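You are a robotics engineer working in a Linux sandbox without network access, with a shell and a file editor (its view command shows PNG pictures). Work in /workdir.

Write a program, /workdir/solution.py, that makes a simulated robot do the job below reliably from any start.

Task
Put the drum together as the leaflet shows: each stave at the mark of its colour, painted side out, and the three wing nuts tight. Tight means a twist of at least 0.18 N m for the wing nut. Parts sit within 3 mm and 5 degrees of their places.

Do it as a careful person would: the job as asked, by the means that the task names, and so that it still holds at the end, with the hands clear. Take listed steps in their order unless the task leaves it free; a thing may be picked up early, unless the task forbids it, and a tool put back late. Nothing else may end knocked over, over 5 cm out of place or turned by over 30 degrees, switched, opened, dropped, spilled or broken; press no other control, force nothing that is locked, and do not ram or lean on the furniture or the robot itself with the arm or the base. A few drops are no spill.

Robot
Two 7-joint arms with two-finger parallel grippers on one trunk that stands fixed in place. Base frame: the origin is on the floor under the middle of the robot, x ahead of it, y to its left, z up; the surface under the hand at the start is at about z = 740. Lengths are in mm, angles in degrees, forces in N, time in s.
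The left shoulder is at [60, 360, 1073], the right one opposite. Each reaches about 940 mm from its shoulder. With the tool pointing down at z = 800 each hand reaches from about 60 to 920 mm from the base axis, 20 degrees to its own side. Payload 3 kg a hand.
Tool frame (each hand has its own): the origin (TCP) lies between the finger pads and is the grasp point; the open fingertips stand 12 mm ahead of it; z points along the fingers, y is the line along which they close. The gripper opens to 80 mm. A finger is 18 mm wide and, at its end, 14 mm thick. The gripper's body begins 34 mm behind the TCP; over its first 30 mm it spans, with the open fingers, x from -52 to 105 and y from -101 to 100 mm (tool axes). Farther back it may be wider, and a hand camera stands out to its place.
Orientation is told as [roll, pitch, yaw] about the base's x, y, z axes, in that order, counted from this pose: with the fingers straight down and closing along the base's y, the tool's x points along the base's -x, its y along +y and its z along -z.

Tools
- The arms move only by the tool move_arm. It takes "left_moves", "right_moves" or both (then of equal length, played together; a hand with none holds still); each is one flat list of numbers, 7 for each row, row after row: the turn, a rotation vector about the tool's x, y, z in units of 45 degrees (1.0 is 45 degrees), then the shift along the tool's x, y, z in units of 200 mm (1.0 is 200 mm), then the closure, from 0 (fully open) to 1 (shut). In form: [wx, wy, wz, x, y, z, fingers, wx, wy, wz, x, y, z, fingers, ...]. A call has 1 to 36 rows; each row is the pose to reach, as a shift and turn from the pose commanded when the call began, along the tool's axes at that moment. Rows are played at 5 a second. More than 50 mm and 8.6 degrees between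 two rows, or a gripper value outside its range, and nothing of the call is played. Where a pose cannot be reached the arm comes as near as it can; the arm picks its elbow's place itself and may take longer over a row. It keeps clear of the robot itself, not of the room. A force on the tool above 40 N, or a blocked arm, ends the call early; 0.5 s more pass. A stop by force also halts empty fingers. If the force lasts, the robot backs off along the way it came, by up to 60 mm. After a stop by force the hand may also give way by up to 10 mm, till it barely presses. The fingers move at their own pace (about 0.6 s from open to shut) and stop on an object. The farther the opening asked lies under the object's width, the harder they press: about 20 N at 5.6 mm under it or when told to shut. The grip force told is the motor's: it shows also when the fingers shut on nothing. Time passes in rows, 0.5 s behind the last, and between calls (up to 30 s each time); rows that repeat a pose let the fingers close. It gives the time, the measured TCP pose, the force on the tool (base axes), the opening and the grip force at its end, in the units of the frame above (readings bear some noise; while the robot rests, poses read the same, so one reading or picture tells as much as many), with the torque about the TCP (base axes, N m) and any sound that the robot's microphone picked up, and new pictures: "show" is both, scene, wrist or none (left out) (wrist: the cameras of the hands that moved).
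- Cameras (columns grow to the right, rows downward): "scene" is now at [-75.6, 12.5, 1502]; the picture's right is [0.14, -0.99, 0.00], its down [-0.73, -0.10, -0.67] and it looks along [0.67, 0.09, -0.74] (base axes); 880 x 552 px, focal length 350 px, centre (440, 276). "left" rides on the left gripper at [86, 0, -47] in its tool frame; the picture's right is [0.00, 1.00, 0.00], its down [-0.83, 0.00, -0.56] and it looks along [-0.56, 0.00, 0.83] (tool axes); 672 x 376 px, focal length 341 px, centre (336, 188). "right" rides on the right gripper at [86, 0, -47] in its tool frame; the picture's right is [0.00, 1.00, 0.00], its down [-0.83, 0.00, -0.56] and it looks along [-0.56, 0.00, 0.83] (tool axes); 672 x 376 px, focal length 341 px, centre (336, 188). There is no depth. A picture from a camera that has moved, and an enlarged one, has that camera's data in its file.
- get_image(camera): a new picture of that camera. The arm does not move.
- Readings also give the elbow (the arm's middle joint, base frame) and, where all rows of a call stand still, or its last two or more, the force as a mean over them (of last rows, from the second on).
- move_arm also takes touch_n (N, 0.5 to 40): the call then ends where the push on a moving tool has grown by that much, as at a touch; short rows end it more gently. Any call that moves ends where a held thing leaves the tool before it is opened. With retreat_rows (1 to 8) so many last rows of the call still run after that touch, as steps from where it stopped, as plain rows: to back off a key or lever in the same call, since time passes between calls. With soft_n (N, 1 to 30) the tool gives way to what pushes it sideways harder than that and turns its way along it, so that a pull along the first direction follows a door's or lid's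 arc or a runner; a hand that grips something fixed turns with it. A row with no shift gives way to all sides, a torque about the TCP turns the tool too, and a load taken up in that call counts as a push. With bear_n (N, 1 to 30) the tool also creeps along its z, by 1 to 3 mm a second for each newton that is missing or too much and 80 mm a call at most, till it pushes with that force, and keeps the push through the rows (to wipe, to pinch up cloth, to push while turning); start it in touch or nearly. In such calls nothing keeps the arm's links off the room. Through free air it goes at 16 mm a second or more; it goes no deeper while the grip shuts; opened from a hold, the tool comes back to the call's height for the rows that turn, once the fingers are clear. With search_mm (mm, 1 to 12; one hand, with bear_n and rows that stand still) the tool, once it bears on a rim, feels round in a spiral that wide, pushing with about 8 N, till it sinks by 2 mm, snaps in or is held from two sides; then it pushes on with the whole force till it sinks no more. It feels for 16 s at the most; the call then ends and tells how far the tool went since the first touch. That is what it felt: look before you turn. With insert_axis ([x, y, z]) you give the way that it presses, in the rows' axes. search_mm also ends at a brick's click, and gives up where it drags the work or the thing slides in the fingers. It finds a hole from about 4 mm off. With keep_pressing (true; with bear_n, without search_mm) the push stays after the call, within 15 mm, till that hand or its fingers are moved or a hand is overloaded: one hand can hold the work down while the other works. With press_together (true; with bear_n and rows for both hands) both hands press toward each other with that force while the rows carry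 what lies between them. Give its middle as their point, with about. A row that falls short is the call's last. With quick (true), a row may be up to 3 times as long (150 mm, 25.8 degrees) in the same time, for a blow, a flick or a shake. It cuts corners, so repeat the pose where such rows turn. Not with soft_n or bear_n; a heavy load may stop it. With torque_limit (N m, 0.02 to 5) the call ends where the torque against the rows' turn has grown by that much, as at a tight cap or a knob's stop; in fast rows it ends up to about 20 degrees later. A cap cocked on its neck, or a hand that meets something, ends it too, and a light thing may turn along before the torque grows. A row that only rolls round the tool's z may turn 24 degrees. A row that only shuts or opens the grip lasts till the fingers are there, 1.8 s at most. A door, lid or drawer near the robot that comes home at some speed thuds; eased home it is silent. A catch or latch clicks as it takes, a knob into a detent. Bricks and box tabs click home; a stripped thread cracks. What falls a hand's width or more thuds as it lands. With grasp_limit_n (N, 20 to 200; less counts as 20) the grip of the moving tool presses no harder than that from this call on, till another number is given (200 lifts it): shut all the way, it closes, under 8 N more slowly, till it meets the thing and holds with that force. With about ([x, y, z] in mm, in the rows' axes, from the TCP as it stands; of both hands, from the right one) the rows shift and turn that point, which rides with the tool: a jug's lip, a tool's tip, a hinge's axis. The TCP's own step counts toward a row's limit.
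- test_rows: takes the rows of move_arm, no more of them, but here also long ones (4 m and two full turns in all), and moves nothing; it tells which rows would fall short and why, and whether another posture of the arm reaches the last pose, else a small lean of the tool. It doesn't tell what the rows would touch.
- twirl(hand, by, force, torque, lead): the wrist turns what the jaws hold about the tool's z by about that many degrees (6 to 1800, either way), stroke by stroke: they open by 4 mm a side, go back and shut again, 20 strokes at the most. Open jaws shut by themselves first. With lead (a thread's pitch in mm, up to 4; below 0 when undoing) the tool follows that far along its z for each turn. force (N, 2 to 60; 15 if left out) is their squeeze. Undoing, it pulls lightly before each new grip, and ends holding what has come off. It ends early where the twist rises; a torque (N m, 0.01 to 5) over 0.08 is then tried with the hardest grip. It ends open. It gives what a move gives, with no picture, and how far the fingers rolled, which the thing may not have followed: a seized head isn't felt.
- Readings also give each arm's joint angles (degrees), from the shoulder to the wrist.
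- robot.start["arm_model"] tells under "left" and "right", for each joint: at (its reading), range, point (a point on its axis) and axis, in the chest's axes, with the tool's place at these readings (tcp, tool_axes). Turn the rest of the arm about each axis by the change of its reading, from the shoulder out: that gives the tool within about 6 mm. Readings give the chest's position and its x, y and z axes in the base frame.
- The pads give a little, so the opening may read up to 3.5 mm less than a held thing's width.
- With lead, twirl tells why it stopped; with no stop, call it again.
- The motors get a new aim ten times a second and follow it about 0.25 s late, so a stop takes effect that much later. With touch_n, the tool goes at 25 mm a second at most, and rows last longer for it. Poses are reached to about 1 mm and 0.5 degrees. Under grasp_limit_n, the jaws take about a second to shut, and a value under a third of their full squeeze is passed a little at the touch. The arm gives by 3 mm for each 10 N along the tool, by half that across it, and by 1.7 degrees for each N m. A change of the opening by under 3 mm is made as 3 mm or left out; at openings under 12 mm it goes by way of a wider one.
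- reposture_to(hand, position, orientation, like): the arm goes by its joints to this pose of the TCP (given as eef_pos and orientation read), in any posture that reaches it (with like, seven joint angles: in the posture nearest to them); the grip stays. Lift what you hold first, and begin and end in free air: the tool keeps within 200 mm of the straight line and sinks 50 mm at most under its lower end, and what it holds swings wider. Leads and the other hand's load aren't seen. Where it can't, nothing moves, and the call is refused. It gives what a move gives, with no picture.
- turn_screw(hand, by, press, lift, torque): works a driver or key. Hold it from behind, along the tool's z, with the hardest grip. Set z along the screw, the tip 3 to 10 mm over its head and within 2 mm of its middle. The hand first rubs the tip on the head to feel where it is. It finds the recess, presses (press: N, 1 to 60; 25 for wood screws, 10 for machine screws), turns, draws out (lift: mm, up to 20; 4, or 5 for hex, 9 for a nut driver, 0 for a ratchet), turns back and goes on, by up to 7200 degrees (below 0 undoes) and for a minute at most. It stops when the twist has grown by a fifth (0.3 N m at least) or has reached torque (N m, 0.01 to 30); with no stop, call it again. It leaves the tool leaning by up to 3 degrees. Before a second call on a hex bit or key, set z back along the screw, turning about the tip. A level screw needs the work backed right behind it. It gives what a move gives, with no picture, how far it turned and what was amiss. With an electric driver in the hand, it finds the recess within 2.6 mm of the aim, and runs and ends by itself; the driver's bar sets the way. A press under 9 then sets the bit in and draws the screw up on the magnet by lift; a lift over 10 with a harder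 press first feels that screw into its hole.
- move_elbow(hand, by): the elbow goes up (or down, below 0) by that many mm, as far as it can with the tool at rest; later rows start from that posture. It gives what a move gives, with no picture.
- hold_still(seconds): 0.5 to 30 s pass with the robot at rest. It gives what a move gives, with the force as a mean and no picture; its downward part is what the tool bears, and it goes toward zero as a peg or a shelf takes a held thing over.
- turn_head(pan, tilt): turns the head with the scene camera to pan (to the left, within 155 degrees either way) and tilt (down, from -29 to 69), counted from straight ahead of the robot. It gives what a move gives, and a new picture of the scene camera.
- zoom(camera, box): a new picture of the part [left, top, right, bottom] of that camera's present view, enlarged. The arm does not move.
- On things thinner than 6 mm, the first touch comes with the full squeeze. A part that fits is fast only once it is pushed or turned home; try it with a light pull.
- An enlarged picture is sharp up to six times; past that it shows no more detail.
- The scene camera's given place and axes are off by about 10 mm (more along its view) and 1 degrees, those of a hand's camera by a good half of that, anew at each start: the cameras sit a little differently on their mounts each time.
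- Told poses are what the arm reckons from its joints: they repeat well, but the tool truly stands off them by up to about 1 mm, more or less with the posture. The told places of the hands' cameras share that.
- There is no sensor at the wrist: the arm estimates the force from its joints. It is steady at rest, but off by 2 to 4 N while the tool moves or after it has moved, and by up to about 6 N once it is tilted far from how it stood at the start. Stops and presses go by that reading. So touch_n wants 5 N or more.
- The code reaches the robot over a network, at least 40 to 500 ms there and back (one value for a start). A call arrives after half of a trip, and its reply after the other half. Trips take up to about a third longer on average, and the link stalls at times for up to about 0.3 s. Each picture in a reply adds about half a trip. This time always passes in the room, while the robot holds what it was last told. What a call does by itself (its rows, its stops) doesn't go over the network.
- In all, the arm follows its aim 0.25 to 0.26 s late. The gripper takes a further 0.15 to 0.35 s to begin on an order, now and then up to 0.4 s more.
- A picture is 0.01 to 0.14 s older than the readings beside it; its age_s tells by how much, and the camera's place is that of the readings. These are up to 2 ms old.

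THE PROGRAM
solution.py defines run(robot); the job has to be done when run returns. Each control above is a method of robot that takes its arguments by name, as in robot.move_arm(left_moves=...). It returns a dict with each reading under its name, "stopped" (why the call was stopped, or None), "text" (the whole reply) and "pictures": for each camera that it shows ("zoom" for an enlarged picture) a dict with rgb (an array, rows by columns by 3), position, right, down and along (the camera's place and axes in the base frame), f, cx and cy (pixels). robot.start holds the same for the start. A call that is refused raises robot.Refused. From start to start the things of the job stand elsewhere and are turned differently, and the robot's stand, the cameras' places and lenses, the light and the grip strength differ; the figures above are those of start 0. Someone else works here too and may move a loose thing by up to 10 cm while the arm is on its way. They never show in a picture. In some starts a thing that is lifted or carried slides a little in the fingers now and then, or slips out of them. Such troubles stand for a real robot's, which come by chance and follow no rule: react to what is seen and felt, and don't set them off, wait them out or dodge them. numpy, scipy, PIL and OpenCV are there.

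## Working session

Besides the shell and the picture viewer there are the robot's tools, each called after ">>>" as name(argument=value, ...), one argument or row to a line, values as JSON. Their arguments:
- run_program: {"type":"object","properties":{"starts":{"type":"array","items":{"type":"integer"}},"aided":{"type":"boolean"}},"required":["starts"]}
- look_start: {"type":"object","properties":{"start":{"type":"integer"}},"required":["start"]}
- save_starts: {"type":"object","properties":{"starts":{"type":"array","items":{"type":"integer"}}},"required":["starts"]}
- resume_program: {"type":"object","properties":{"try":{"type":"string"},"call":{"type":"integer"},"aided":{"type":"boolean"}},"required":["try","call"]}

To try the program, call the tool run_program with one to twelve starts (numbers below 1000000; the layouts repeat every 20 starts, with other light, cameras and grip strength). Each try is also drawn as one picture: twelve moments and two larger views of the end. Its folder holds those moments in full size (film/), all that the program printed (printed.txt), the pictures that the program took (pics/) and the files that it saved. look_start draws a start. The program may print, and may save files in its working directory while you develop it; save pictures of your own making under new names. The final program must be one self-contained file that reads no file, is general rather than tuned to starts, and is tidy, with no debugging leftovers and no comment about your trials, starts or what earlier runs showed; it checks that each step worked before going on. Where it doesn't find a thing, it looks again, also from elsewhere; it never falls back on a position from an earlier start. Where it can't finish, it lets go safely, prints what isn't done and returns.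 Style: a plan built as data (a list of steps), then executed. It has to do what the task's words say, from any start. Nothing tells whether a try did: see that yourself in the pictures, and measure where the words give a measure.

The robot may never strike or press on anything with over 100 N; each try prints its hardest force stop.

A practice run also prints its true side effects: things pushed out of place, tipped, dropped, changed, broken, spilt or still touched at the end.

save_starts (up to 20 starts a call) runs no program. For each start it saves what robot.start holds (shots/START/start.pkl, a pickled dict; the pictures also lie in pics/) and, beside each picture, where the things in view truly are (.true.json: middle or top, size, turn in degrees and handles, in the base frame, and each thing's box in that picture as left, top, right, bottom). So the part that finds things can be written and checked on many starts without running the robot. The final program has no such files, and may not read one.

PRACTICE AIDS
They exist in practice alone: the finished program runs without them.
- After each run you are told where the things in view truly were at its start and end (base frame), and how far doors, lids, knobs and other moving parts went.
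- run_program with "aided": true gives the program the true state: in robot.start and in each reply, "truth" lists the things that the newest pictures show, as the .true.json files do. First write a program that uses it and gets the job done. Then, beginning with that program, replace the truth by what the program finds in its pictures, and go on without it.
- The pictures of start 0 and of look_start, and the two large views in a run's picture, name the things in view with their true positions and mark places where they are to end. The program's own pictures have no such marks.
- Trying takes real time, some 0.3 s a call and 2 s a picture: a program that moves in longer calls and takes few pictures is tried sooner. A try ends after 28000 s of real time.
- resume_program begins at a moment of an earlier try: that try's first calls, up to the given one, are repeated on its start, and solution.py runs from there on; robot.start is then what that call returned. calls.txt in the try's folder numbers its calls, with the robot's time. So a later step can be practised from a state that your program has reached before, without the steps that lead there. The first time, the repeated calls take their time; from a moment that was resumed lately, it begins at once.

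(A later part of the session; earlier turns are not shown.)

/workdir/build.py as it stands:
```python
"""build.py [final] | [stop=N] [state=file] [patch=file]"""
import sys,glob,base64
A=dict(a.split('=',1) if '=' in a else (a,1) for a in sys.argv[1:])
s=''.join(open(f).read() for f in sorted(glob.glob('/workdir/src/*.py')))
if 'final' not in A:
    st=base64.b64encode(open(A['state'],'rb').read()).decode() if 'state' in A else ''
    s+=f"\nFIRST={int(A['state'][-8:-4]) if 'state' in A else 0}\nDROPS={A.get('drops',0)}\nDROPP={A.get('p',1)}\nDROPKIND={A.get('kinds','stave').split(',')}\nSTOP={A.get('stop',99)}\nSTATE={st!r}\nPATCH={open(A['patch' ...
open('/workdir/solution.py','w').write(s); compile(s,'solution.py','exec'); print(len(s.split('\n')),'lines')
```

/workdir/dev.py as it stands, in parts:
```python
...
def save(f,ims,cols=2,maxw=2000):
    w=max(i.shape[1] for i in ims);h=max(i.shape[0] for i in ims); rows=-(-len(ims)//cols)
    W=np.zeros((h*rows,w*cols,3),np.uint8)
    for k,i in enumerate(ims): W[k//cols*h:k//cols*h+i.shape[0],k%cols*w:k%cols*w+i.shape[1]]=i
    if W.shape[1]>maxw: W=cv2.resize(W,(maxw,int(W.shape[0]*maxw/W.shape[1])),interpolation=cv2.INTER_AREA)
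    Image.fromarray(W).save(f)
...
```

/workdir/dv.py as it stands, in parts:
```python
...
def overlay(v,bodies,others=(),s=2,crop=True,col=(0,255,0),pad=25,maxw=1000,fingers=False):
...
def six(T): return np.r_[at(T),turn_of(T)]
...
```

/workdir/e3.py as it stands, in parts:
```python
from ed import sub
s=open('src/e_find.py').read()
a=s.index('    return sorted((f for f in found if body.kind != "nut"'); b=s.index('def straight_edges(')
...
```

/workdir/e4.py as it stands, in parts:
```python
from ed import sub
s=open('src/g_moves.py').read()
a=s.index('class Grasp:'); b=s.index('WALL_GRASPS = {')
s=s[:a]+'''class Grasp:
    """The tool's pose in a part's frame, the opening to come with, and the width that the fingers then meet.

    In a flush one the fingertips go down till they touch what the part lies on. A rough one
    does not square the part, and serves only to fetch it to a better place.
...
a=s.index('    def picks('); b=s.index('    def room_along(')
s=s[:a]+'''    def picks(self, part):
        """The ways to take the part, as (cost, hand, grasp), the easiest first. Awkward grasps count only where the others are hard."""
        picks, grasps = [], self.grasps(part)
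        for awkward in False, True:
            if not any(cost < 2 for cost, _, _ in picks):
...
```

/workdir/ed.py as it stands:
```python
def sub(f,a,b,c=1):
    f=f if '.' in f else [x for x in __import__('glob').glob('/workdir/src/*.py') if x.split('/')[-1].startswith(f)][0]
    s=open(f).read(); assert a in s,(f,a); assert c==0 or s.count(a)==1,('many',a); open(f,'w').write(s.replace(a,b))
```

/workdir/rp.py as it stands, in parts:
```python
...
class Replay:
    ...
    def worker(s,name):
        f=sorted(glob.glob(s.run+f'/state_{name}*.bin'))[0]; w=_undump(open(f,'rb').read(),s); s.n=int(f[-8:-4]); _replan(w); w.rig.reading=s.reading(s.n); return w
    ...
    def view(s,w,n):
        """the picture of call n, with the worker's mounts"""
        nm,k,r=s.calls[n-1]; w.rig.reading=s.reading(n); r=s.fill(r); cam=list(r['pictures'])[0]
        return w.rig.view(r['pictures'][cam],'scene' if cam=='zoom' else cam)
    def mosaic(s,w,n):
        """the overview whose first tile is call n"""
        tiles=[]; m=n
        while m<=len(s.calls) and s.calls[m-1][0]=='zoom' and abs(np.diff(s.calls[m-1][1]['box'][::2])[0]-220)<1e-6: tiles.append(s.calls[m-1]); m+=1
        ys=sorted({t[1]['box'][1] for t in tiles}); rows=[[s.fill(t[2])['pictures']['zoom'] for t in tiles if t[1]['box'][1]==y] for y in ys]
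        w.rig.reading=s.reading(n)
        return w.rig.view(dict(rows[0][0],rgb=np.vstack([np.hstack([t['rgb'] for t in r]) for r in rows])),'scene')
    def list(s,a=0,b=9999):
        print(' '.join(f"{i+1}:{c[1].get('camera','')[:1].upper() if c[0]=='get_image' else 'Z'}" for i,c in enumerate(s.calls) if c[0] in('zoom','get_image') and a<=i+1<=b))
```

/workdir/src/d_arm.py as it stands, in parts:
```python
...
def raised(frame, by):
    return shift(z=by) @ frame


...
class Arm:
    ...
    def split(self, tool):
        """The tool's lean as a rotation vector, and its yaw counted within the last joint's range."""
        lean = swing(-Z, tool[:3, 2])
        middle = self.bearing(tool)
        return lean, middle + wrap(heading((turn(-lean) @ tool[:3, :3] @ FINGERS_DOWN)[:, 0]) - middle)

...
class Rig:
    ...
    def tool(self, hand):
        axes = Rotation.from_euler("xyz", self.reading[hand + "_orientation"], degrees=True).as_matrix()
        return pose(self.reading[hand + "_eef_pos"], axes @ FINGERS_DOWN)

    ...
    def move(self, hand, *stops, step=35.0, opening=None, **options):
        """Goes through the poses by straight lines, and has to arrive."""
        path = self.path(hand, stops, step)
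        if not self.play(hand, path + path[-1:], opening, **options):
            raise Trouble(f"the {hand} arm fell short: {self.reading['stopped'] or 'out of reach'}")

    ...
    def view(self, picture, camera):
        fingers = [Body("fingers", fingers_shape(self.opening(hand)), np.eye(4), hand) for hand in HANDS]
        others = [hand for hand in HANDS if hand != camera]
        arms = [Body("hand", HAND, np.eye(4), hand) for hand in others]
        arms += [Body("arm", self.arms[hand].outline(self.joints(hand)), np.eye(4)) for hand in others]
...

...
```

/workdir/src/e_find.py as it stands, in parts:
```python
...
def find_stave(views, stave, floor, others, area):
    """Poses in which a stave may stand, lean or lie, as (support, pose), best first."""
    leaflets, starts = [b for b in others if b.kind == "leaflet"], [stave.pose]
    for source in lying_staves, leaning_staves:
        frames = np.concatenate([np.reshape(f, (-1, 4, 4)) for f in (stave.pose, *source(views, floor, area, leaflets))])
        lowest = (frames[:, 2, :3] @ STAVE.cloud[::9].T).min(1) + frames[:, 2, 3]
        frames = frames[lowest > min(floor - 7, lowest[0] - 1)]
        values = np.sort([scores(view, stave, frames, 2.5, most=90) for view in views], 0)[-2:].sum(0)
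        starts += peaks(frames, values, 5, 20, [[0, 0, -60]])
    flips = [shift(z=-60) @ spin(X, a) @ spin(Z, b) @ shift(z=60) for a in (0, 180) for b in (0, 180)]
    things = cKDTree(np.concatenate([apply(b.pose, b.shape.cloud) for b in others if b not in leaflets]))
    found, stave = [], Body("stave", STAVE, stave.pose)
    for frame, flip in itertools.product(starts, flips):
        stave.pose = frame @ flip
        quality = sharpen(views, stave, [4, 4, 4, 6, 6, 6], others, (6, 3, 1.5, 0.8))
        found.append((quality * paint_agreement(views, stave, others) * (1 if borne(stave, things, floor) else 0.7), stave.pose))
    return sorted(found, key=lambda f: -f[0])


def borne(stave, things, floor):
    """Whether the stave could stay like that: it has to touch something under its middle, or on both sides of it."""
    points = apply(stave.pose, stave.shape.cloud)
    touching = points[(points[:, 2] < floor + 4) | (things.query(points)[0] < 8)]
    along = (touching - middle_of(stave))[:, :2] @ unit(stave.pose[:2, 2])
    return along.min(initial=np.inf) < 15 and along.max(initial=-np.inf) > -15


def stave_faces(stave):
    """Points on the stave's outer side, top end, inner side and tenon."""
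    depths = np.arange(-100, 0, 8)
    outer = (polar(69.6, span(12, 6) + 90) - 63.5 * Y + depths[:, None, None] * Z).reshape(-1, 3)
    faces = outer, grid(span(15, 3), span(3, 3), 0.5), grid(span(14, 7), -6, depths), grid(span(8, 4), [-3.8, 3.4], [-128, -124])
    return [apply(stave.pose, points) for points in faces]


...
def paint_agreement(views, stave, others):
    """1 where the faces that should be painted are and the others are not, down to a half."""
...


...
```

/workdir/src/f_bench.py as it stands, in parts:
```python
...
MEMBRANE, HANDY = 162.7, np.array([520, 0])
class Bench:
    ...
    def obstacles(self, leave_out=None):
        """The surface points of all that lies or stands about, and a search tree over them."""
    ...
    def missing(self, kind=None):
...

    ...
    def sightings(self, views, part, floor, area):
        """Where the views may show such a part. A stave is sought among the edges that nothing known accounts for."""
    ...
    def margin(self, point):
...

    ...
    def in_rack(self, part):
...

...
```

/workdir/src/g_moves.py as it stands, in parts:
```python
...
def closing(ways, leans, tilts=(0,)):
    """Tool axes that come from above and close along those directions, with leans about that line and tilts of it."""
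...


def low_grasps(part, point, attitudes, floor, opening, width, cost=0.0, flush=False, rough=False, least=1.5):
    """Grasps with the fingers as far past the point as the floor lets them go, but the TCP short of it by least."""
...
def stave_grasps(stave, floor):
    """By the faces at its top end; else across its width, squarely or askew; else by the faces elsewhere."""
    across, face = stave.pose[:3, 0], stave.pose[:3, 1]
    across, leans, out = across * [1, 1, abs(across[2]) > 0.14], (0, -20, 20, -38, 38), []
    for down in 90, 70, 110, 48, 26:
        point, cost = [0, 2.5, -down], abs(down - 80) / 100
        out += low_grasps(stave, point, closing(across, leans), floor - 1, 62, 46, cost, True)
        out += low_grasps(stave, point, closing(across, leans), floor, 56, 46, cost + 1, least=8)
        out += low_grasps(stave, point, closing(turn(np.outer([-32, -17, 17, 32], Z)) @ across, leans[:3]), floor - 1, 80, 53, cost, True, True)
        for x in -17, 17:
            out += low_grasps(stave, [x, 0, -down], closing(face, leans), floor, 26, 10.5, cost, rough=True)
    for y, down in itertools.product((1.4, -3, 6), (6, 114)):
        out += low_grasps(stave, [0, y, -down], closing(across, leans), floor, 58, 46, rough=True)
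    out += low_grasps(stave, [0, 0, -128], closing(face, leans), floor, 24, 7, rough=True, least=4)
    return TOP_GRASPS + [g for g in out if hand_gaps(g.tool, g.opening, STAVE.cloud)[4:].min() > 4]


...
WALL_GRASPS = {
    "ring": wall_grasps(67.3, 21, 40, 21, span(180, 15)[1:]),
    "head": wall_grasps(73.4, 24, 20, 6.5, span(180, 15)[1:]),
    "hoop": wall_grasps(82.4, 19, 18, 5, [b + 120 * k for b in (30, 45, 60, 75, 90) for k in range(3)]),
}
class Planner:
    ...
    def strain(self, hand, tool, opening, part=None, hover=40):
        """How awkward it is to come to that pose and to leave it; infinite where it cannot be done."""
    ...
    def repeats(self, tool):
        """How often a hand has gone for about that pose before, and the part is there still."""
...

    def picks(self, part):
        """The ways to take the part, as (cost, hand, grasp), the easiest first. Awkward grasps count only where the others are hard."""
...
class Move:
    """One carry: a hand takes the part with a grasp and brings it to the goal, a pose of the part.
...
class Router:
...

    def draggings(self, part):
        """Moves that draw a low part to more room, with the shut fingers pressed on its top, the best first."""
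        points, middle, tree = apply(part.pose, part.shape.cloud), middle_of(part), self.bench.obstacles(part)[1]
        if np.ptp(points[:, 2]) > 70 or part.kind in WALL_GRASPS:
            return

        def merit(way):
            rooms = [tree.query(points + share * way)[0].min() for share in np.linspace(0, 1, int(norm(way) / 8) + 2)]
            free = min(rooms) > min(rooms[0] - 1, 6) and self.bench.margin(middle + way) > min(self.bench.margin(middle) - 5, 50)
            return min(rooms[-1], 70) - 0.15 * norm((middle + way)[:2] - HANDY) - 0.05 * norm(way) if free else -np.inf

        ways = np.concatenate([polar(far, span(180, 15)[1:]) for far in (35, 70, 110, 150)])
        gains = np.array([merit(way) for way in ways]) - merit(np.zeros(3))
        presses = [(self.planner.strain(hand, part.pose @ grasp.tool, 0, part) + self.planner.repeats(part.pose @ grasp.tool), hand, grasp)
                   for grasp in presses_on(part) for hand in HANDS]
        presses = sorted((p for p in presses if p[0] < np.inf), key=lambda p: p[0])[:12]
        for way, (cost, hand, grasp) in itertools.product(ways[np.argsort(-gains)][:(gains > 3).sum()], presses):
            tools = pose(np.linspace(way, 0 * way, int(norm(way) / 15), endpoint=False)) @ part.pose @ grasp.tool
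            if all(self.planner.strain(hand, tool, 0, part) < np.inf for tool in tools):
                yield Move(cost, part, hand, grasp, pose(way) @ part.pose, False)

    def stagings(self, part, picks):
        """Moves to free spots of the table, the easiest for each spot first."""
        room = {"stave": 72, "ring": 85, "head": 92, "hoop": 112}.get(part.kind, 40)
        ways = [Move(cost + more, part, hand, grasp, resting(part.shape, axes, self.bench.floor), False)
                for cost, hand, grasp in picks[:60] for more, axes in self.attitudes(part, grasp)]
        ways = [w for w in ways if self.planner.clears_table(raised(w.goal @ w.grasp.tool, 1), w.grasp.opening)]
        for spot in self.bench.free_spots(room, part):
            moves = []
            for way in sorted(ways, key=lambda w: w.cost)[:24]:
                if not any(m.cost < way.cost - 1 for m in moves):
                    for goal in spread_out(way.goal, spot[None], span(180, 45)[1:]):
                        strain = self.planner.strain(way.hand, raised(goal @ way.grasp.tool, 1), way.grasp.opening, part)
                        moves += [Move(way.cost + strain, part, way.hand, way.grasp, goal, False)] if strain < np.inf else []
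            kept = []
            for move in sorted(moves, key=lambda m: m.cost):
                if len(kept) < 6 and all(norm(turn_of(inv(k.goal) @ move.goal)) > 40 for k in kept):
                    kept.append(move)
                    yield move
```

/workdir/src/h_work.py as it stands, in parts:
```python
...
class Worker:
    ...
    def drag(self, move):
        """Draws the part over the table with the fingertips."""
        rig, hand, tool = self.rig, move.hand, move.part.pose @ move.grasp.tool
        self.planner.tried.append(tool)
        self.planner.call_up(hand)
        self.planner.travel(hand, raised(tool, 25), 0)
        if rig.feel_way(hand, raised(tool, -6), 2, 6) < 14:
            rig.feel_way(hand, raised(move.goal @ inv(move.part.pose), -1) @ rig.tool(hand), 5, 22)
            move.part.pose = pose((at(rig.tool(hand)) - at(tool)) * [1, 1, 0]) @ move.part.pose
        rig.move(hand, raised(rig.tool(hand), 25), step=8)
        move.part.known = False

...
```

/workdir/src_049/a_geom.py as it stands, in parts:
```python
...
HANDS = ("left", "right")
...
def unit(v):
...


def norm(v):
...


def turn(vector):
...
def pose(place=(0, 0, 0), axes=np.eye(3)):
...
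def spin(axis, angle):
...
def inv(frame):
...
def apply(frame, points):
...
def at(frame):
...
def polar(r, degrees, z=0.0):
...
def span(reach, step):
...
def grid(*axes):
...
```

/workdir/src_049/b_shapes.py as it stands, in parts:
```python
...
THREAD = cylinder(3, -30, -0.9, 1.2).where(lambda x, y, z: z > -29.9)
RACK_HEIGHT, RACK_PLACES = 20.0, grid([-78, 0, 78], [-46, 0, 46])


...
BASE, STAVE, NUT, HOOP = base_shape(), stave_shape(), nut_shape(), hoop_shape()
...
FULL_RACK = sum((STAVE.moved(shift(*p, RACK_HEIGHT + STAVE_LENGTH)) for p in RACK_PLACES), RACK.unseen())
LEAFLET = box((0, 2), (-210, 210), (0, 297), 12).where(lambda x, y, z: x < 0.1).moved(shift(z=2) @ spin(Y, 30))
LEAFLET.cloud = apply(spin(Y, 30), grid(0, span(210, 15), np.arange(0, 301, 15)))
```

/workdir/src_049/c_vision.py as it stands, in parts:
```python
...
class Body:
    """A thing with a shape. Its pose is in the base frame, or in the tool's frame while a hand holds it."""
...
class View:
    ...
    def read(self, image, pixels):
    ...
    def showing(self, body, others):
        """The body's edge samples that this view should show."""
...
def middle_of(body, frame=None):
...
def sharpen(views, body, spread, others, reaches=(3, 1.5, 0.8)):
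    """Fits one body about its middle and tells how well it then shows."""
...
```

View /workdir/v/a.png

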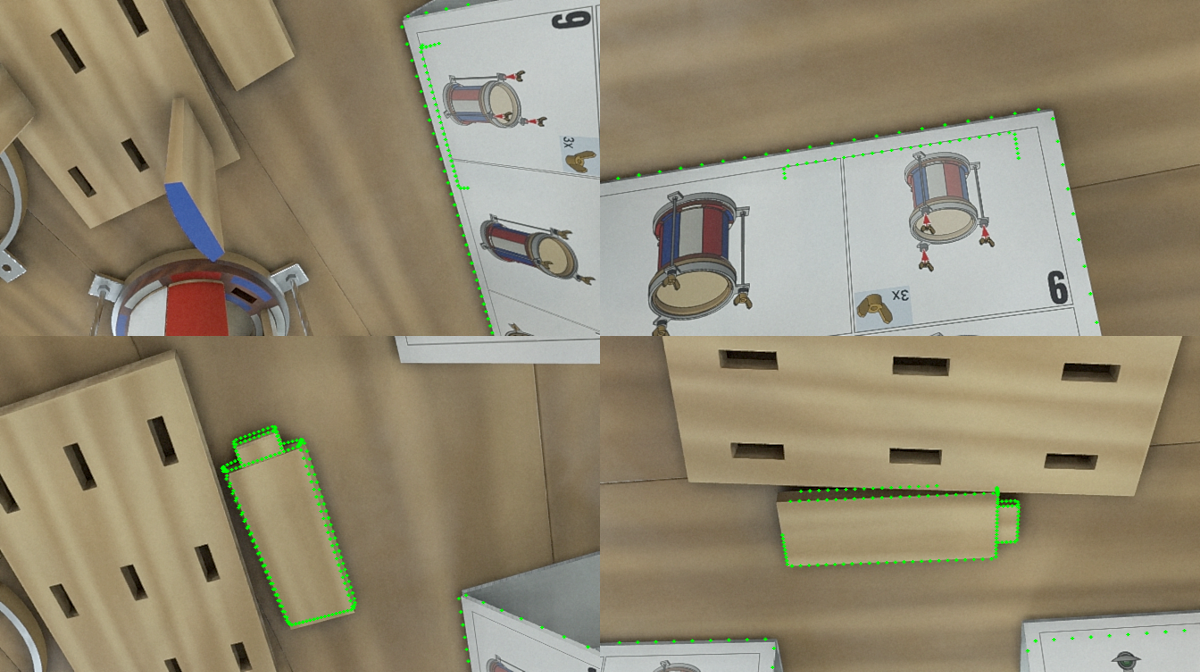

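```bash
cd /workdir && cat > e1.py <<'E'
from ed import sub
s=open('src/e_find.py').read()
old=s[s.index("    things = cKDTree(np.concatenate([apply(b.pose, b.shape.cloud) for b in others if b not in leaflets]))"):s.index("def stave_faces")]
sub('e_',old,'''    found, stave = [], Body("stave", STAVE, stave.pose)
    for frame, flip in itertools.product(starts, flips):
        stave.pose = frame @ flip
        quality = sharpen(views, stave, [4, 4, 4, 6, 6, 6], others, (6, 3, 1.5, 0.8))
        quality *= min(sum(len(view.showing(stave, others)) for view in views) / 200, 1)
        found.append((quality * paint_agreement(views, stave, others) * steadiness(stave, others, floor), stave.pose))
    return sorted(found, key=lambda f: -f[0])


def steadiness(stave, others, floor):
    """1 where the stave touches something under its middle or on both sides of it, less where it floats, 0 inside a leaflet."""
    points = apply(stave.pose, stave.shape.cloud)
    for leaflet in (b for b in others if b.kind == "leaflet"):
        x, y, _ = apply(inv(leaflet.pose @ spin(Y, LEAFLET_LEAN)), points).T
        if ((x > 8) & (abs(y) < 200)).mean() > 0.1:
            return 0
    things = cKDTree(np.concatenate([apply(b.pose, b.shape.cloud) for b in others]))
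    touching = points[(points[:, 2] < floor + 4) | (things.query(points)[0] < 10)]
    along = (touching - middle_of(stave))[:, :2] @ unit(stave.pose[:2, 2])
    return 1 if along.min(initial=np.inf) < 15 and along.max(initial=-np.inf) > -15 else 0.7


''')
sub('b_','''spin(Y, 30))
LEAFLET.cloud = apply(spin(Y, 30),''','''spin(Y, LEAFLET_LEAN))
LEAFLET.cloud = apply(spin(Y, LEAFLET_LEAN),''')
sub('b_','''RACK_HEIGHT, RACK_PLACES = 20.0, grid([-78, 0, 78], [-46, 0, 46])''','''RACK_HEIGHT, RACK_PLACES = 20.0, grid([-78, 0, 78], [-46, 0, 46])
LEAFLET_LEAN = 30.0''')
sub('g_','''        out += low_grasps(stave, point, closing(turn(np.outer([-32, -17, 17, 32], Z)) @ across, leans[:3]), floor - 1, 80, 53, cost, True, True)
''','''        out += low_grasps(stave, point, closing(across, leans, (-7, 7)), floor - 1, 58, 46, cost, True, True)
        out += low_grasps(stave, point, closing(askew, leans[:3]), floor - 1, 80, 53, cost, True, True)
''')
sub('g_','''    across, leans, out = across * [1, 1, abs(across[2]) > 0.14], (0, -20, 20, -38, 38), []
''','''    across, leans, out = across * [1, 1, abs(across[2]) > 0.14], (0, -20, 20, -38, 38), []
    askew = turn(np.outer([-32, -17, 17, 32], Z)) @ across
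''')
s=open('src/g_moves.py').read()
old=s[s.index("    def draggings"):s.index("    def stagings")]
sub('g_',old,'''    def leeways(self, part):
        """Shifts along the table that take the part to more room or nearer the robot and past nothing, the best first."""
        points, middle, tree = apply(part.pose, part.shape.cloud), middle_of(part), self.bench.obstacles(part)[1]

        def merit(way):
            rooms = [tree.query(points + share * way)[0].min() for share in np.linspace(0, 1, int(norm(way) / 8) + 2)]
            free = min(rooms) > min(rooms[0] - 1, 6) and self.bench.margin(middle + way) > min(self.bench.margin(middle) - 5, 50)
            return min(rooms[-1], 50) - 0.15 * norm((middle + way)[:2] - HANDY) - 0.05 * norm(way) if free else -np.inf

        ways = np.concatenate([polar(far, span(180, 360 / count)[1:]) for far, count in ((20, 8), (45, 12), (80, 18), (130, 24))])
        merits = np.array([merit(way) for way in ways])
        return ways[np.argsort(-merits)[:np.isfinite(merits).sum()]]

    def draggings(self, part):
        """Moves that draw a low part to where it can be taken, with the shut fingers pressed on its top."""
        planner, before = self.planner, part.pose
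        if np.ptp(apply(before, part.shape.cloud)[:, 2]) > 70 or part.kind in WALL_GRASPS:
            return
        presses = [(planner.strain(hand, before @ grasp.tool, 0, part) + planner.repeats(before @ grasp.tool), hand, grasp)
                   for grasp in presses_on(part) for hand in HANDS]
        presses = sorted((p for p in presses if p[0] < np.inf), key=lambda p: p[0])[:12]
        for way in self.leeways(part)[:24 * bool(presses)]:
            part.pose = pose(way) @ before
            easy = any(cost < 6 for cost, _, _ in planner.picks(part))
            part.pose = before
            shifts = pose(np.linspace(1.25 * way, 0 * way, int(norm(way) / 12), endpoint=False))
            for cost, hand, grasp in presses if easy else []:
                if all(planner.strain(hand, tool, 0, part) < np.inf for tool in shifts @ before @ grasp.tool):
                    yield Move(cost, part, hand, grasp, shifts[0] @ before, False)

''')
sub('h_','''raised(move.goal @ inv(move.part.pose), -1)''','''raised(move.goal @ inv(move.part.pose), -2.5)''')
E
python e1.py; cat >> t48.py <<'E'
for p in b.parts:
    if b.in_rack(p): p.known=True
st.pose=pose([15,-100,0])@st.pose
t=time.time(); m=next(w.router.draggings(st),None); print(time.time()-t, m and (m.cost,m.hand,six(st.pose@m.grasp.tool@spin(Y,180)),at(m.goal)-at(st.pose)))
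for p in b.parts:
    if b.in_rack(p): p.known=False
print(len(w.planner.picks(st)))
t=time.time(); m=next(w.router.draggings(st),None); print(time.time()-t, m and (m.cost,m.hand,six(st.pose@m.grasp.tool@spin(Y,180)),at(m.goal)-at(st.pose)))
E
python t48.py 2>&1 | cut -c1-300 | tail -20
```

```text
  sightings stave 3 area [800. 250.] [(0.46, [847.0, 291.0, 745.0]), (0.4, [971.0, 191.0, 889.0]), (0.38, [847.0, 291.0, 746.0]), (0.31, [905.0, 124.0, 765.0])] (12.7s)
9.406465768814087
[(0.46, [847.0, 291.0, 745.0]), (0.4, [971.0, 191.0, 889.0]), (0.38, [847.0, 291.0, 746.0]), (0.31, [905.0, 124.0, 765.0]), (0.29, [847.0, 281.0, 745.0]), (0.27, [904.0, 132.0, 765.0]), (0.26, [833.0, 284.0, 767.0]), (0.26, [903.0, 68.0, 770.0])]
[ 755.59  287.13 1040.47    0.12   -0.28  -87.88]
  sightings stave 3 area [681.  55.] [(0.28, [850.0, 178.0, 880.0]), (0.2, [873.0, -53.0, 782.0]), (0.2, [783.0, -109.0, 849.0]), (0.2, [766.0, -132.0, 865.0])] (10.9s)
8.945819854736328
[(0.28, [850.0, 178.0, 880.0]), (0.2, [873.0, -53.0, 782.0]), (0.2, [783.0, -109.0, 849.0]), (0.2, [766.0, -132.0, 865.0]), (0.18, [855.0, -92.0, 794.0]), (0.18, [845.0, 175.0, 886.0]), (0.17, [428.0, 175.0, 743.0]), (0.16, [775.0, -106.0, 855.0])]
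  sightings stave 3 area [800. 250.] [(0.46, [847.0, 291.0, 745.0]), (0.4, [971.0, 191.0, 889.0]), (0.38, [847.0, 291.0, 746.0]), (0.31, [905.0, 124.0, 765.0])] (12.6s)
[ 845.55  225.99  745.09    4.39  126.54 -126.23] [ 0.05  0.   -1.  ] [-0.02 -1.   -0.  ] [750.87 309.34 738.92   0.16   0.07  83.26]
[[  -0.1     0.01   -1.    -71.67]
 [   0.99   -0.05   -0.1  -103.79]
 [  -0.05   -1.     -0.      6.5 ]
 [   0.      0.      0.      1.  ]]
0 []
2.049680233001709 None
0.49248552322387695 (0.6707201014073693, 'left', array([851.52, 289.52, 765.66,  -2.36, -17.9 , -14.88]), array([ 28.12, -48.71,   0.  ]))
0
0.25490307807922363 None
0
1.6300907135009766 (2.0292593509271173, 'left', array([865.26, 187.34, 765.66,  -7.07, -17.06, -44.62]), array([-17.68,  17.68,   0.  ]))
```

```bash
cd /workdir && cat > e1.py <<'E'
from ed import sub
sub('e_','''    things = cKDTree(np.concatenate([apply(b.pose, b.shape.cloud) for b in others]))''','''    things = cKDTree(np.concatenate([apply(b.pose, b.shape.cloud) for b in others if b.kind != "leaflet"]))''')
E
python e1.py; python build.py drops=1 p=1 stop=4
```

```text
2500 lines
```

>>> run_program(
  starts=[0,1,2,3,4,5],
)

```text
start 0: the program ran to its end; ended at 839 s after 379 calls; force stops 0; side effects: none; picture: runs/051_start0/film.png
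truly, at the start (base frame, mm): drum base middle [644.0, 5.0, 840.0], turned -90.0 degrees; red stave middle [709.0, 332.0, 814.0], turned -89.0 degrees; white stave middle [757.0, 255.0, 814.0], turned -89.0 degrees; blue stave middle [805.0, 179.0, 814.0], turned -89.0 degrees; red stave middle [759.0, 177.0, 814.0], turned -89.0 degrees; white stave middle [801.0, 335.0, 814.0], turned -89.0 degrees; blue stave middle [711.0, 254.0, 814.0], turned -89.0 degrees; red stave middle [803.0, 257.0, 814.0], turned -89.0 degrees; white stave middle [713.0, 176.0, 814.0], turned -89.0 degrees; blue stave middle [755.0, 333.0, 814.0], turned -89.0 degrees; bearing ring middle [538.0, -213.0, 750.0], turned -95.0 degrees; drum head middle [754.0, -229.0, 751.0], turned -95.0 degrees; tension hoop middle [544.0, 267.0, 748.0], turned -60.0 degrees; buffer middle [421.0, -178.0, 746.0], turned -21.0 degrees; buffer middle [482.0, 12.0, 746.0], turned -109.0 degrees; buffer middle [474.0, -97.0, 746.0], turned 31.0 degrees
truly, at the end (base frame, mm): drum base middle [644.0, 5.0, 840.0], turned -90.0 degrees; red stave middle [662.0, 61.0, 820.0], turned 150.0 degrees; white stave middle [757.0, 255.0, 814.0], turned -88.0 degrees; blue stave middle [806.0, 179.0, 814.0], turned -88.0 degrees; red stave middle [662.0, -51.0, 820.0], turned 30.0 degrees; white stave middle [801.0, 335.0, 814.0], turned -88.0 degrees; blue stave middle [711.0, 254.0, 814.0], turned -88.0 degrees; red stave middle [566.0, 5.0, 820.0], turned -90.0 degrees; white stave middle [619.0, 69.0, 820.0], turned -170.0 degrees; blue stave middle [755.0, 333.0, 814.0], turned -88.0 degrees; bearing ring middle [538.0, -213.0, 750.0], turned -95.0 degrees; drum head middle [754.0, -229.0, 751.0],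 turned -95.0 degrees; tension hoop middle [544.0, 268.0, 748.0], turned -60.0 degrees; buffer middle [421.0, -178.0, 746.0], turned -21.0 degrees; buffer middle [482.0, 12.0, 746.0], turned -109.0 degrees; buffer middle [474.0, -97.0, 746.0], turned 31.0 degrees
injected drop
the red stave slipped from the fingers
something is in the way of the fingers at the red stave
injected drop
something is in the way of the fingers at the red stave
injected drop
injected drop

start 1: the program ran to its end; ended at 416 s after 247 calls; force stops 0; side effects: none; picture: runs/051_start1/film.png
truly, at the start (base frame, mm): drum base middle [598.0, 55.0, 840.0], turned -90.0 degrees; red stave middle [635.0, 384.0, 814.0], turned -92.0 degrees; white stave middle [678.0, 305.0, 814.0], turned -92.0 degrees; blue stave middle [721.0, 225.0, 814.0], turned -92.0 degrees; red stave middle [675.0, 227.0, 814.0], turned -92.0 degrees; white stave middle [727.0, 381.0, 814.0], turned -92.0 degrees; blue stave middle [632.0, 306.0, 814.0], turned -92.0 degrees; red stave middle [724.0, 303.0, 814.0], turned -92.0 degrees; white stave middle [629.0, 228.0, 814.0], turned -92.0 degrees; blue stave middle [681.0, 383.0, 814.0], turned -92.0 degrees; bearing ring middle [477.0, -169.0, 750.0], turned 93.0 degrees; drum head middle [675.0, -150.0, 751.0], turned -90.0 degrees; tension hoop middle [483.0, 324.0, 748.0], turned -90.0 degrees; buffer middle [482.0, -291.0, 746.0], turned -161.0 degrees; buffer middle [401.0, -306.0, 746.0], turned -173.0 degrees; buffer middle [523.0, -333.0, 746.0], turned 19.0 degrees
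truly, at the end (base frame, mm): drum base middle [598.0, 55.0, 840.0], turned -90.0 degrees; red stave middle [520.0, 56.0, 820.0], turned -91.0 degrees; white stave middle [678.0, 305.0, 814.0], turned -92.0 degrees; blue stave middle [721.0, 225.0, 814.0], turned -92.0 degrees; red stave middle [607.0, 167.0, 745.0], turned -103.0 degrees; white stave middle [727.0, 381.0, 814.0], turned -92.0 degrees; blue stave middle [632.0, 306.0, 814.0], turned -92.0 degrees; red stave middle [617.0, 111.0, 820.0], turned 150.0 degrees; white stave middle [629.0, 229.0, 814.0], turned -93.0 degrees; blue stave middle [681.0, 383.0, 814.0], turned -92.0 degrees; bearing ring middle [477.0, -169.0, 750.0], turned 93.0 degrees; drum head middle [675.0, -150.0, 751.0], turned -90.0 degrees; tension hoop middle [483.0, 324.0, 748.0], turned -90.0 degrees; buffer middle [482.0, -291.0, 746.0], turned -161.0 degrees; buffer middle [401.0, -306.0, 746.0], turned -173.0 degrees; buffer middle [523.0, -333.0, 746.0], turned 19.0 degrees
injected drop
injected drop
injected drop
the red stave cannot be taken where it is
the red stave cannot be taken where it is
the red stave cannot be taken where it is
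the red stave cannot be taken where it is
the red stave cannot be taken where it is
the red stave cannot be taken where it is
not done: ['red stave', 'white stave', 'white stave', 'white stave', 'blue stave', 'blue stave', 'blue stave', 'ring', 'head', 'hoop', 'buffer', 'buffer', 'buffer', 'nut', 'nut', 'nut', 'running down of the nuts', 'tightening of the nuts']

start 2: the program ran to its end; ended at 1181 s after 455 calls; force stops 0; side effects: none; picture: runs/051_start2/film.png
truly, at the start (base frame, mm): drum base middle [644.0, 5.0, 840.0], turned -90.0 degrees; red stave middle [662.0, 340.0, 814.0], turned -88.0 degrees; white stave middle [710.0, 263.0, 814.0], turned -88.0 degrees; blue stave middle [759.0, 187.0, 814.0], turned -88.0 degrees; red stave middle [713.0, 185.0, 814.0], turned -88.0 degrees; white stave middle [754.0, 343.0, 814.0], turned -88.0 degrees; blue stave middle [664.0, 262.0, 814.0], turned -88.0 degrees; red stave middle [756.0, 265.0, 814.0], turned -88.0 degrees; white stave middle [667.0, 184.0, 814.0], turned -88.0 degrees; blue stave middle [708.0, 341.0, 814.0], turned -88.0 degrees; bearing ring middle [509.0, -199.0, 750.0], turned -92.0 degrees; drum head middle [725.0, -200.0, 751.0], turned -90.0 degrees; tension hoop middle [551.0, 268.0, 748.0], turned -65.0 degrees; buffer middle [689.0, -379.0, 746.0], turned -172.0 degrees; buffer middle [619.0, -331.0, 746.0], turned -56.0 degrees; buffer middle [459.0, 31.0, 746.0], turned 86.0 degrees
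truly, at the end (base frame, mm): drum base middle [644.0, 5.0, 840.0], turned -90.0 degrees; red stave middle [662.0, 61.0, 820.0], turned 149.0 degrees; white stave middle [710.0, 263.0, 814.0], turned -88.0 degrees; blue stave middle [759.0, 187.0, 814.0], turned -88.0 degrees; red stave middle [566.0, 5.0, 820.0], turned -90.0 degrees; white stave middle [754.0, 343.0, 814.0], turned -88.0 degrees; blue stave middle [664.0, 262.0, 814.0], turned -88.0 degrees; red stave middle [662.0, -50.0, 820.0], turned 29.0 degrees; white stave middle [619.0, 69.0, 820.0], turned -170.0 degrees; blue stave middle [708.0, 341.0, 814.0], turned -88.0 degrees; bearing ring middle [509.0, -199.0, 750.0], turned -92.0 degrees; drum head middle [725.0, -200.0, 751.0], turned -90.0 degrees; tension hoop middle [551.0, 268.0, 748.0], turned -65.0 degrees; buffer middle [689.0, -379.0, 746.0], turned -172.0 degrees; buffer middle [619.0, -331.0, 746.0], turned -56.0 degrees; buffer middle [459.0, 31.0, 746.0], turned 86.0 degrees
injected drop
injected drop
injected drop
injected drop

start 3: the program ran to its end; ended at 1033 s after 454 calls; force stops 0; side effects: none; picture: runs/051_start3/film.png
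truly, at the start (base frame, mm): drum base middle [644.0, 5.0, 840.0], turned -90.0 degrees; red stave middle [672.0, 349.0, 814.0], turned -100.0 degrees; white stave middle [704.0, 264.0, 814.0], turned -100.0 degrees; blue stave middle [735.0, 180.0, 814.0], turned -100.0 degrees; red stave middle [690.0, 188.0, 814.0], turned -100.0 degrees; white stave middle [762.0, 333.0, 814.0], turned -100.0 degrees; blue stave middle [658.0, 272.0, 814.0], turned -100.0 degrees; red stave middle [749.0, 257.0, 814.0], turned -100.0 degrees; white stave middle [645.0, 196.0, 814.0], turned -100.0 degrees; blue stave middle [717.0, 341.0, 814.0], turned -100.0 degrees; bearing ring middle [536.0, -221.0, 750.0], turned -179.0 degrees; drum head middle [725.0, -200.0, 751.0], turned -90.0 degrees; tension hoop middle [544.0, 266.0, 748.0], turned -60.0 degrees; buffer middle [461.0, -354.0, 746.0], turned -69.0 degrees; buffer middle [419.0, -262.0, 746.0], turned -5.0 degrees; buffer middle [853.0, -296.0, 746.0], turned 162.0 degrees
truly, at the end (base frame, mm): drum base middle [644.0, 5.0, 840.0], turned -90.0 degrees; red stave middle [662.0, 61.0, 820.0], turned 151.0 degrees; white stave middle [704.0, 264.0, 814.0], turned -100.0 degrees; blue stave middle [735.0, 180.0, 814.0], turned -100.0 degrees; red stave middle [662.0, -51.0, 820.0], turned 31.0 degrees; white stave middle [762.0, 333.0, 814.0], turned -100.0 degrees; blue stave middle [658.0, 272.0, 814.0], turned -100.0 degrees; red stave middle [565.0, 5.0, 820.0], turned -90.0 degrees; white stave middle [619.0, 68.0, 820.0], turned -170.0 degrees; blue stave middle [717.0, 341.0, 814.0], turned -100.0 degrees; bearing ring middle [536.0, -221.0, 750.0], turned -179.0 degrees; drum head middle [727.0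, -202.0, 751.0], turned -91.0 degrees; tension hoop middle [544.0, 267.0, 748.0], turned -60.0 degrees; buffer middle [461.0, -354.0, 746.0], turned -69.0 degrees; buffer middle [419.0, -262.0, 746.0], turned -5.0 degrees; buffer middle [853.0, -296.0, 746.0], turned 162.0 degrees
injected drop
the left hand missed the red stave
injected drop
injected drop
injected drop

start 4: the program ran to its end; ended at 1518 s after 668 calls; force stops 0; side effects: none; picture: runs/051_start4/film.png
truly, at the start (base frame, mm): drum base middle [576.0, 108.0, 840.0], turned 4.0 degrees; red stave middle [658.0, 425.0, 814.0], turned -86.0 degrees; white stave middle [709.0, 350.0, 814.0], turned -86.0 degrees; blue stave middle [761.0, 276.0, 814.0], turned -86.0 degrees; red stave middle [715.0, 272.0, 814.0], turned -86.0 degrees; white stave middle [750.0, 431.0, 814.0], turned -86.0 degrees; blue stave middle [664.0, 347.0, 814.0], turned -86.0 degrees; red stave middle [755.0, 353.0, 814.0], turned -86.0 degrees; white stave middle [669.0, 269.0, 814.0], turned -86.0 degrees; blue stave middle [704.0, 428.0, 814.0], turned -86.0 degrees; bearing ring middle [513.0, -131.0, 750.0], turned -82.0 degrees; drum head middle [709.0, -111.0, 751.0], turned -93.0 degrees; tension hoop middle [508.0, 364.0, 748.0], turned 5.0 degrees; buffer middle [483.0, -259.0, 746.0], turned -51.0 degrees; buffer middle [527.0, -274.0, 746.0], turned -11.0 degrees; buffer middle [597.0, -264.0, 746.0], turned 176.0 degrees
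truly, at the end (base frame, mm): drum base middle [576.0, 108.0, 840.0], turned 4.0 degrees; red stave middle [519.0, 123.0, 820.0], turned -117.0 degrees; white stave middle [515.0, 79.0, 820.0], turned -76.0 degrees; blue stave middle [761.0, 276.0, 814.0], turned -86.0 degrees; red stave middle [630.0, 132.0, 820.0], turned 125.0 degrees; white stave middle [750.0, 431.0, 814.0], turned -86.0 degrees; blue stave middle [664.0, 347.0, 814.0], turned -86.0 degrees; red stave middle [582.0, 30.0, 820.0], turned 4.0 degrees; white stave middle [547.0, -1.0, 764.0], turned -143.0 degrees; blue stave middle [704.0, 428.0, 814.0], turned -86.0 degrees; bearing ring middle [513.0, -131.0, 750.0], turned -82.0 degrees; drum head middle [709.0, -111.0, 751.0], turned -93.0 degrees; tension hoop middle [508.0, 364.0, 748.0], turned 5.0 degrees; buffer middle [483.0, -259.0, 746.0], turned -51.0 degrees; buffer middle [527.0, -274.0, 746.0], turned -11.0 degrees; buffer middle [597.0, -264.0, 746.0], turned 176.0 degrees
injected drop
injected drop
injected drop
the red stave is not to be found
injected drop
injected drop
the left hand missed the white stave

start 5: the program ran to its end; ended at 2857 s after 1185 calls; force stops 0; side effects: none; picture: runs/051_start5/film.png
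truly, at the start (base frame, mm): drum base middle [644.0, 5.0, 840.0], turned -90.0 degrees; red stave middle [714.0, 356.0, 814.0], turned -87.0 degrees; white stave middle [764.0, 280.0, 814.0], turned -87.0 degrees; blue stave middle [815.0, 205.0, 814.0], turned -87.0 degrees; red stave middle [769.0, 203.0, 814.0], turned -87.0 degrees; white stave middle [806.0, 361.0, 814.0], turned -87.0 degrees; blue stave middle [718.0, 278.0, 814.0], turned -87.0 degrees; red stave middle [810.0, 283.0, 814.0], turned -87.0 degrees; white stave middle [723.0, 200.0, 814.0], turned -87.0 degrees; blue stave middle [760.0, 358.0, 814.0], turned -87.0 degrees; bearing ring middle [525.0, -210.0, 750.0], turned -90.0 degrees; drum head middle [712.0, -200.0, 751.0], turned 1.0 degrees; tension hoop middle [544.0, 266.0, 748.0], turned -60.0 degrees; buffer middle [506.0, -331.0, 746.0], turned 77.0 degrees; buffer middle [583.0, -322.0, 746.0], turned -165.0 degrees; buffer middle [571.0, -361.0, 746.0], turned -162.0 degrees
truly, at the end (base frame, mm): drum base middle [644.0, 5.0, 840.0], turned -90.0 degrees; red stave middle [662.0, 61.0, 820.0], turned 150.0 degrees; white stave middle [765.0, 282.0, 814.0], turned -87.0 degrees; blue stave middle [815.0, 206.0, 814.0], turned -87.0 degrees; red stave middle [488.0, 78.0, 745.0], turned 139.0 degrees; white stave middle [807.0, 362.0, 814.0], turned -87.0 degrees; blue stave middle [719.0, 279.0, 814.0], turned -87.0 degrees; red stave middle [704.0, 119.0, 767.0], turned 152.0 degrees; white stave middle [735.0, 219.0, 817.0], turned -84.0 degrees; blue stave middle [761.0, 360.0, 814.0], turned -87.0 degrees; bearing ring middle [525.0, -210.0, 750.0], turned -90.0 degrees; drum head middle [712.0, -200.0, 751.0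], turned 1.0 degrees; tension hoop middle [544.0, 266.0, 748.0], turned -60.0 degrees; buffer middle [506.0, -331.0, 746.0], turned 77.0 degrees; buffer middle [583.0, -322.0, 746.0], turned -165.0 degrees; buffer middle [571.0, -361.0, 746.0], turned -162.0 degrees
injected drop
the red stave is not where it was
injected drop
the red stave does not go in
injected drop
the red stave is not where it was
the red stave is not where it was
the red stave is not to be found
the red stave is not to be found
the red stave is not to be found
not done: ['red stave', 'red stave', 'white stave', 'white stave', 'white stave', 'blue stave', 'blue stave', 'blue stave', 'ring', 'head', 'hoop', 'buffer', 'buffer', 'buffer', 'nut', 'nut', 'nut', 'running down of the nuts', 'tightening of the nuts']
```

```bash
cd /workdir; cat > ls2.py <<'E'
import sys,re
L=open(f'/workdir/runs/{sys.argv[1]}/log.txt').read().split('\n'); a=int(sys.argv[2]) if len(sys.argv)>2 else 0; n=int(sys.argv[3]) if len(sys.argv)>3 else 60
out=[]
for l in L:
    if not re.search(r'^==|first_move|TROUBLE|INJECT|identify|sightings|  drag',l) or 'injected' in l: continue
    l=re.sub(r'\s+',' ',l).replace('[ ','[').replace(' ]',']').replace('.0,',',').replace('.0]',']').replace('. ',' ').replace('.]',']').replace(', ',' ')
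    l=re.sub(r'\(\d+\.\ds\)','',l).replace('first_move','MV').replace('sightings','S').replace(' stave','')
    if 'identify' in l: l=' id '+re.sub(r'(-?\d+)\.\d+',r'\1',l.split('identify')[1].split('z')[0])+'z'+l.split(' z')[1]
    if l.startswith(' S'): l=l[:l.index('(',l.index('(')+1)+24] if l.count('(')>1 else l
    out.append(l.strip()[:150])
print(len(out)); print('\n'.join(out[a:a+n]))
E
python ls2.py 051_start5 0 75
```

```text
186
S ring 1 area [640 60] [(0.69 [526 -210 750]) (0.35 [704 -205 750]) (0
id  ring [526 -210 739 -0 -0 0] z [-0 0 1] y [-0.02 1 -0]
S hoop 1 area [640 60] [(0.78 [533 260 749]) (0.4 [708 -197 748]) (0.
id  hoop [532 259 740 -0 0 30] z [0 0 1] y [-0.5 0.87 -0]
S head 1 area [640 60] [(0.62 [713 -200 751]) (0.44 [704 -196 751]) (0
id  head [712 -199 739 -0 0 -0] z [0 0 1] y [0.01 1 -0]
S buffer 1 area [640 60] [(0.76 [585 -322 746]) (0.75 [573 -361 746]) (0
id  buffer [584 -322 739 -0 -0 71] z [-0 0 1] y [-0.95 0.31 -0]
id  buffer [572 -361 739 0 0 49] z [0.01 -0 1] y [-0.76 0.65 0.01]
id  buffer [507 -331 739 -0 -0 55] z [-0 0.01 1] y [-0.83 0.56 -0.01]
S nut 1 area [640 60] [(0.52 [629 -381 748]) (0.51 [677 -320 748]) (0
id  nut [637 -385 748 -113 26 111] z [-0.9 0.44 -0.02] y [-0.44 -0.9 -0]
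id  nut [675 -311 748 59 74 -60] z [0.22 -0.98 0.01] y [0.98 0.22 -0]
id  nut [918 -286 747 -82 60 81] z [-0.3 0.96 -0.01] y [-0.96 -0.3 -0]
== step 0 red call 26 t 39.1
MV red [715 356 879 0 0 93] 2.41 left grasp [0 0 -4 0 12 0] seat
INJECT [715.1 356.8 899.7]
== survey call 32 t 62.1
== step 0 red call 43 t 78.1
MV red [709 353 904 1 3 92] 1.74 left grasp [0 0 -4 0 12 0] seat
!! TROUBLE the red is not where it was
== survey call 45 t 84.0
S 3 area [631 5] [(0.24 [379 127 746]) (0.22 [829 -148 779]) (0
S 3 area [379 127] [(0.33 [297 33 748]) (0.26 [345 29 741]) (0.2
S 3 area [706 352] [(0.65 [715 356 816]) (0.38 [715 356 826]) (0.
!! TROUBLE there is no way for the left arm
S 2 area [715 356] [(0.65 [714 356 816]) (0.65 [714 356 816]) (0.
id  [714 355 880 0 -0 93] z [-0 -0 1] y [-1 -0.06 -0]
== step 0 red call 80 t 163.0
MV red [811 283 879 0 0 93] 2.67 left grasp [0 0 -4 0 12 0] seat
INJECT [666.4 65.6 970.7]
== survey call 91 t 188.7
S 3 area [631 5] [(0.34 [700 120 770]) (0.31 [705 128 769]) (0.
!! TROUBLE there is no way for the left arm
S 2 area [700 120] [(0.27 [704 128 775]) (0.26 [699 120 774]) (0.
S 3 area [723 200] [(0.35 [700 120 773]) (0.25 [877 69 768]) (0.2
!! TROUBLE there is no way for the left arm
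S 2 area [700 120] [(0.58 [734 213 820]) (0.5 [736 215 830]) (0.3
id  [745 225 882 -0 17 93] z [0.17 0.2 0.97] y [-0.98 -0.06 0.19]
S 3 area [877 69] [(0.19 [920 38 872]) (0.19 [925 42 864]) (0.1
S 3 area [740 320] [(0.24 [688 465 748]) (0.24 [713 465 749]) (0.
!! TROUBLE there is no way for the left arm
S 2 area [688 465] [(0.28 [691 466 749]) (0.28 [691 466 749]) (0.
S 3 area [740 20] [(0.49 [700 120 773]) (0.43 [705 128 774]) (0.
!! TROUBLE there is no way for the left arm
S 2 area [700 120] [(0.44 [700 120 774]) (0.44 [700 120 774]) (0.
S 3 area [480 320] [(0.42 [709 131 771]) (0.28 [711 127 767]) (0.
!! TROUBLE there is no way for the left arm
S 2 area [709 131] [(0.5 [704 128 775]) (0.5 [704 128 775]) (0.5
!! TROUBLE the left arm fell short: out of reach
S 2 area [345 247] [(0.28 [335 149 745]) (0.28 [335 149 745]) (0.
S 3 area [711 376] [(0.26 [748 376 746]) (0.24 [758 379 750]) (0.
S 3 area [480 20] [(0.48 [702 121 771]) (0.43 [704 128 774]) (0.
S 3 area [284 -4] [(0.22 [356 93 768]) (0.18 [355 93 767]) (0.1
S 3 area [683 120] [(0.45 [699 120 774]) (0.45 [699 120 774]) (0.
S 3 area [345 -4] [(0.28 [386 96 753]) (0.25 [386 97 753]) (0.2
S 3 area [740 -280] [(0.28 [914 -146 859]) (0.25 [892 -142 874]) (0
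S 3 area [914 -146] [(0.16 [863 -124 766]) (0.15 [862 -134 766]) (0
S 3 area [892 -142] [(0.24 [870 -105 762]) (0.22 [870 -115 762]) (0
S 3 area [739 -334] [(0.25 [738 -335 740]) (0.25 [831 -413 762]) (0
S 3 area [480 -280] [(0.29 [573 -465 745]) (0.27 [318 -449 745]) (0
!! TROUBLE there is no way for the right arm
S 2 area [573 -465] [(0.29 [603 -338 747]) (0.28 [526 -379 746]) (0
!! TROUBLE the right arm fell short: out of reach
S 2 area [318 -449] [(0.34 [371 -474 742]) (0.3 [372 -515 742]) (0.
S 3 area [535 -469] [(0.25 [453 -570 748]) (0.22 [615 -427 743]) (0
== step 0 red call 289 t 667.1
MV red [714 356 881 0 -0 93] 2.71 left grasp [0 0 -4 -19 0 179] seat
!! TROUBLE the red does not go in
== survey call 489 t 972.7
S 3 area [631 5] [(0.51 [703 119 767]) (0.44 [708 128 767]) (0.
S 3 area [704 110] [(0.53 [703 119 768]) (0.53 [703 119 768]) (0.
S 3 area [740 20] [(0.44 [703 119 767]) (0.44 [703 119 767]) (0.
S 3 area [480 20] [(0.46 [703 119 767]) (0.44 [285 -5 746]) (0.3
S 3 area [285 -5] [(0.15 [329 27 819]) (0.13 [340 -23 812]) (0.
```

```bash
cd /workdir && python - <<'E'
s=open('/workdir/rp.py').read()
s=s.replace("return w.rig.view(r['pictures'][cam],'scene' if cam=='zoom' else cam)","return w.rig.view(r['pictures'][cam],k['camera'] if cam=='zoom' else cam)")
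s=s.replace("if c[0]=='get_image' else 'Z'}","if c[0]=='get_image' else 'Z' if c[1]['camera']=='scene' else 'z'}")
s+='''def tile(ims,cols,wh=(400,300)):
    out=[]
    for im in ims:
        k=min(wh[0]/im.shape[1],wh[1]/im.shape[0]); im=cv2.resize(im,None,fx=k,fy=k,interpolation=cv2.INTER_AREA)[:wh[1],:wh[0]]
        out.append(np.pad(im,((0,wh[1]-im.shape[0]),(0,wh[0]-im.shape[1]),(0,0))))
    out+=[0*out[0]]*(-len(out)%cols)
    Image.fromarray(np.vstack([np.hstack(out[i:i+cols]) for i in range(0,len(out),cols)])).save('/workdir/v/a.png')
'''
open('/workdir/rp.py','w').write(s)
E
cat > t49.py <<'E'
from rp import *
import rp,time
R=Replay('051_start5'); w=R.worker('99_0091'); b=w.bench; R.list(91,150)
ov=R.mosaic(w,93); 
zs=[i+1 for i,c in enumerate(R.calls) if c[0]=='zoom' and c[1]['camera']!='scene' and i>91]
st=b.missing('stave')[0]
views=[R.view(w,n) for n in zs[:2]]
r=b.sightings(views,st,b.floor,np.array([700,120])+[[-90],[90]]); st.pose=r[0][1]; st.known=True; print(six(st.pose),st.pose[:3,2],st.pose[:3,1])
vs=[ov]+[R.view(w,n) for n in zs[:8]]
tile([overlay(v,[st],b.bodies,pad=40) for v in vs],3)
E
python t49.py 2>&1 | cut -c1-400 | tail -7
```

```text
93:Z 94:Z 95:Z 96:Z 97:Z 98:Z 100:L 102:L 105:L 106:z 108:L 109:z 111:L 113:L 116:L 117:z 119:L 120:z 122:L 123:z 125:L 126:z 128:L 129:z 131:L 133:L 136:L 137:z 139:L 140:z 142:L 144:L 147:L 148:z 150:L
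  sightings stave 2 area [700. 120.] [(0.43, [704.0, 128.0, 775.0]), (0.43, [736.0, 215.0, 833.0]), (0.41, [699.0, 120.0, 774.0]), (0.41, [734.0, 213.0, 824.0])] (4.9s)
[ 671.88   72.22  770.76  -25.41 -114.02  104.18] [-0.5  -0.86 -0.07] [-0.04  0.1  -0.99]
```

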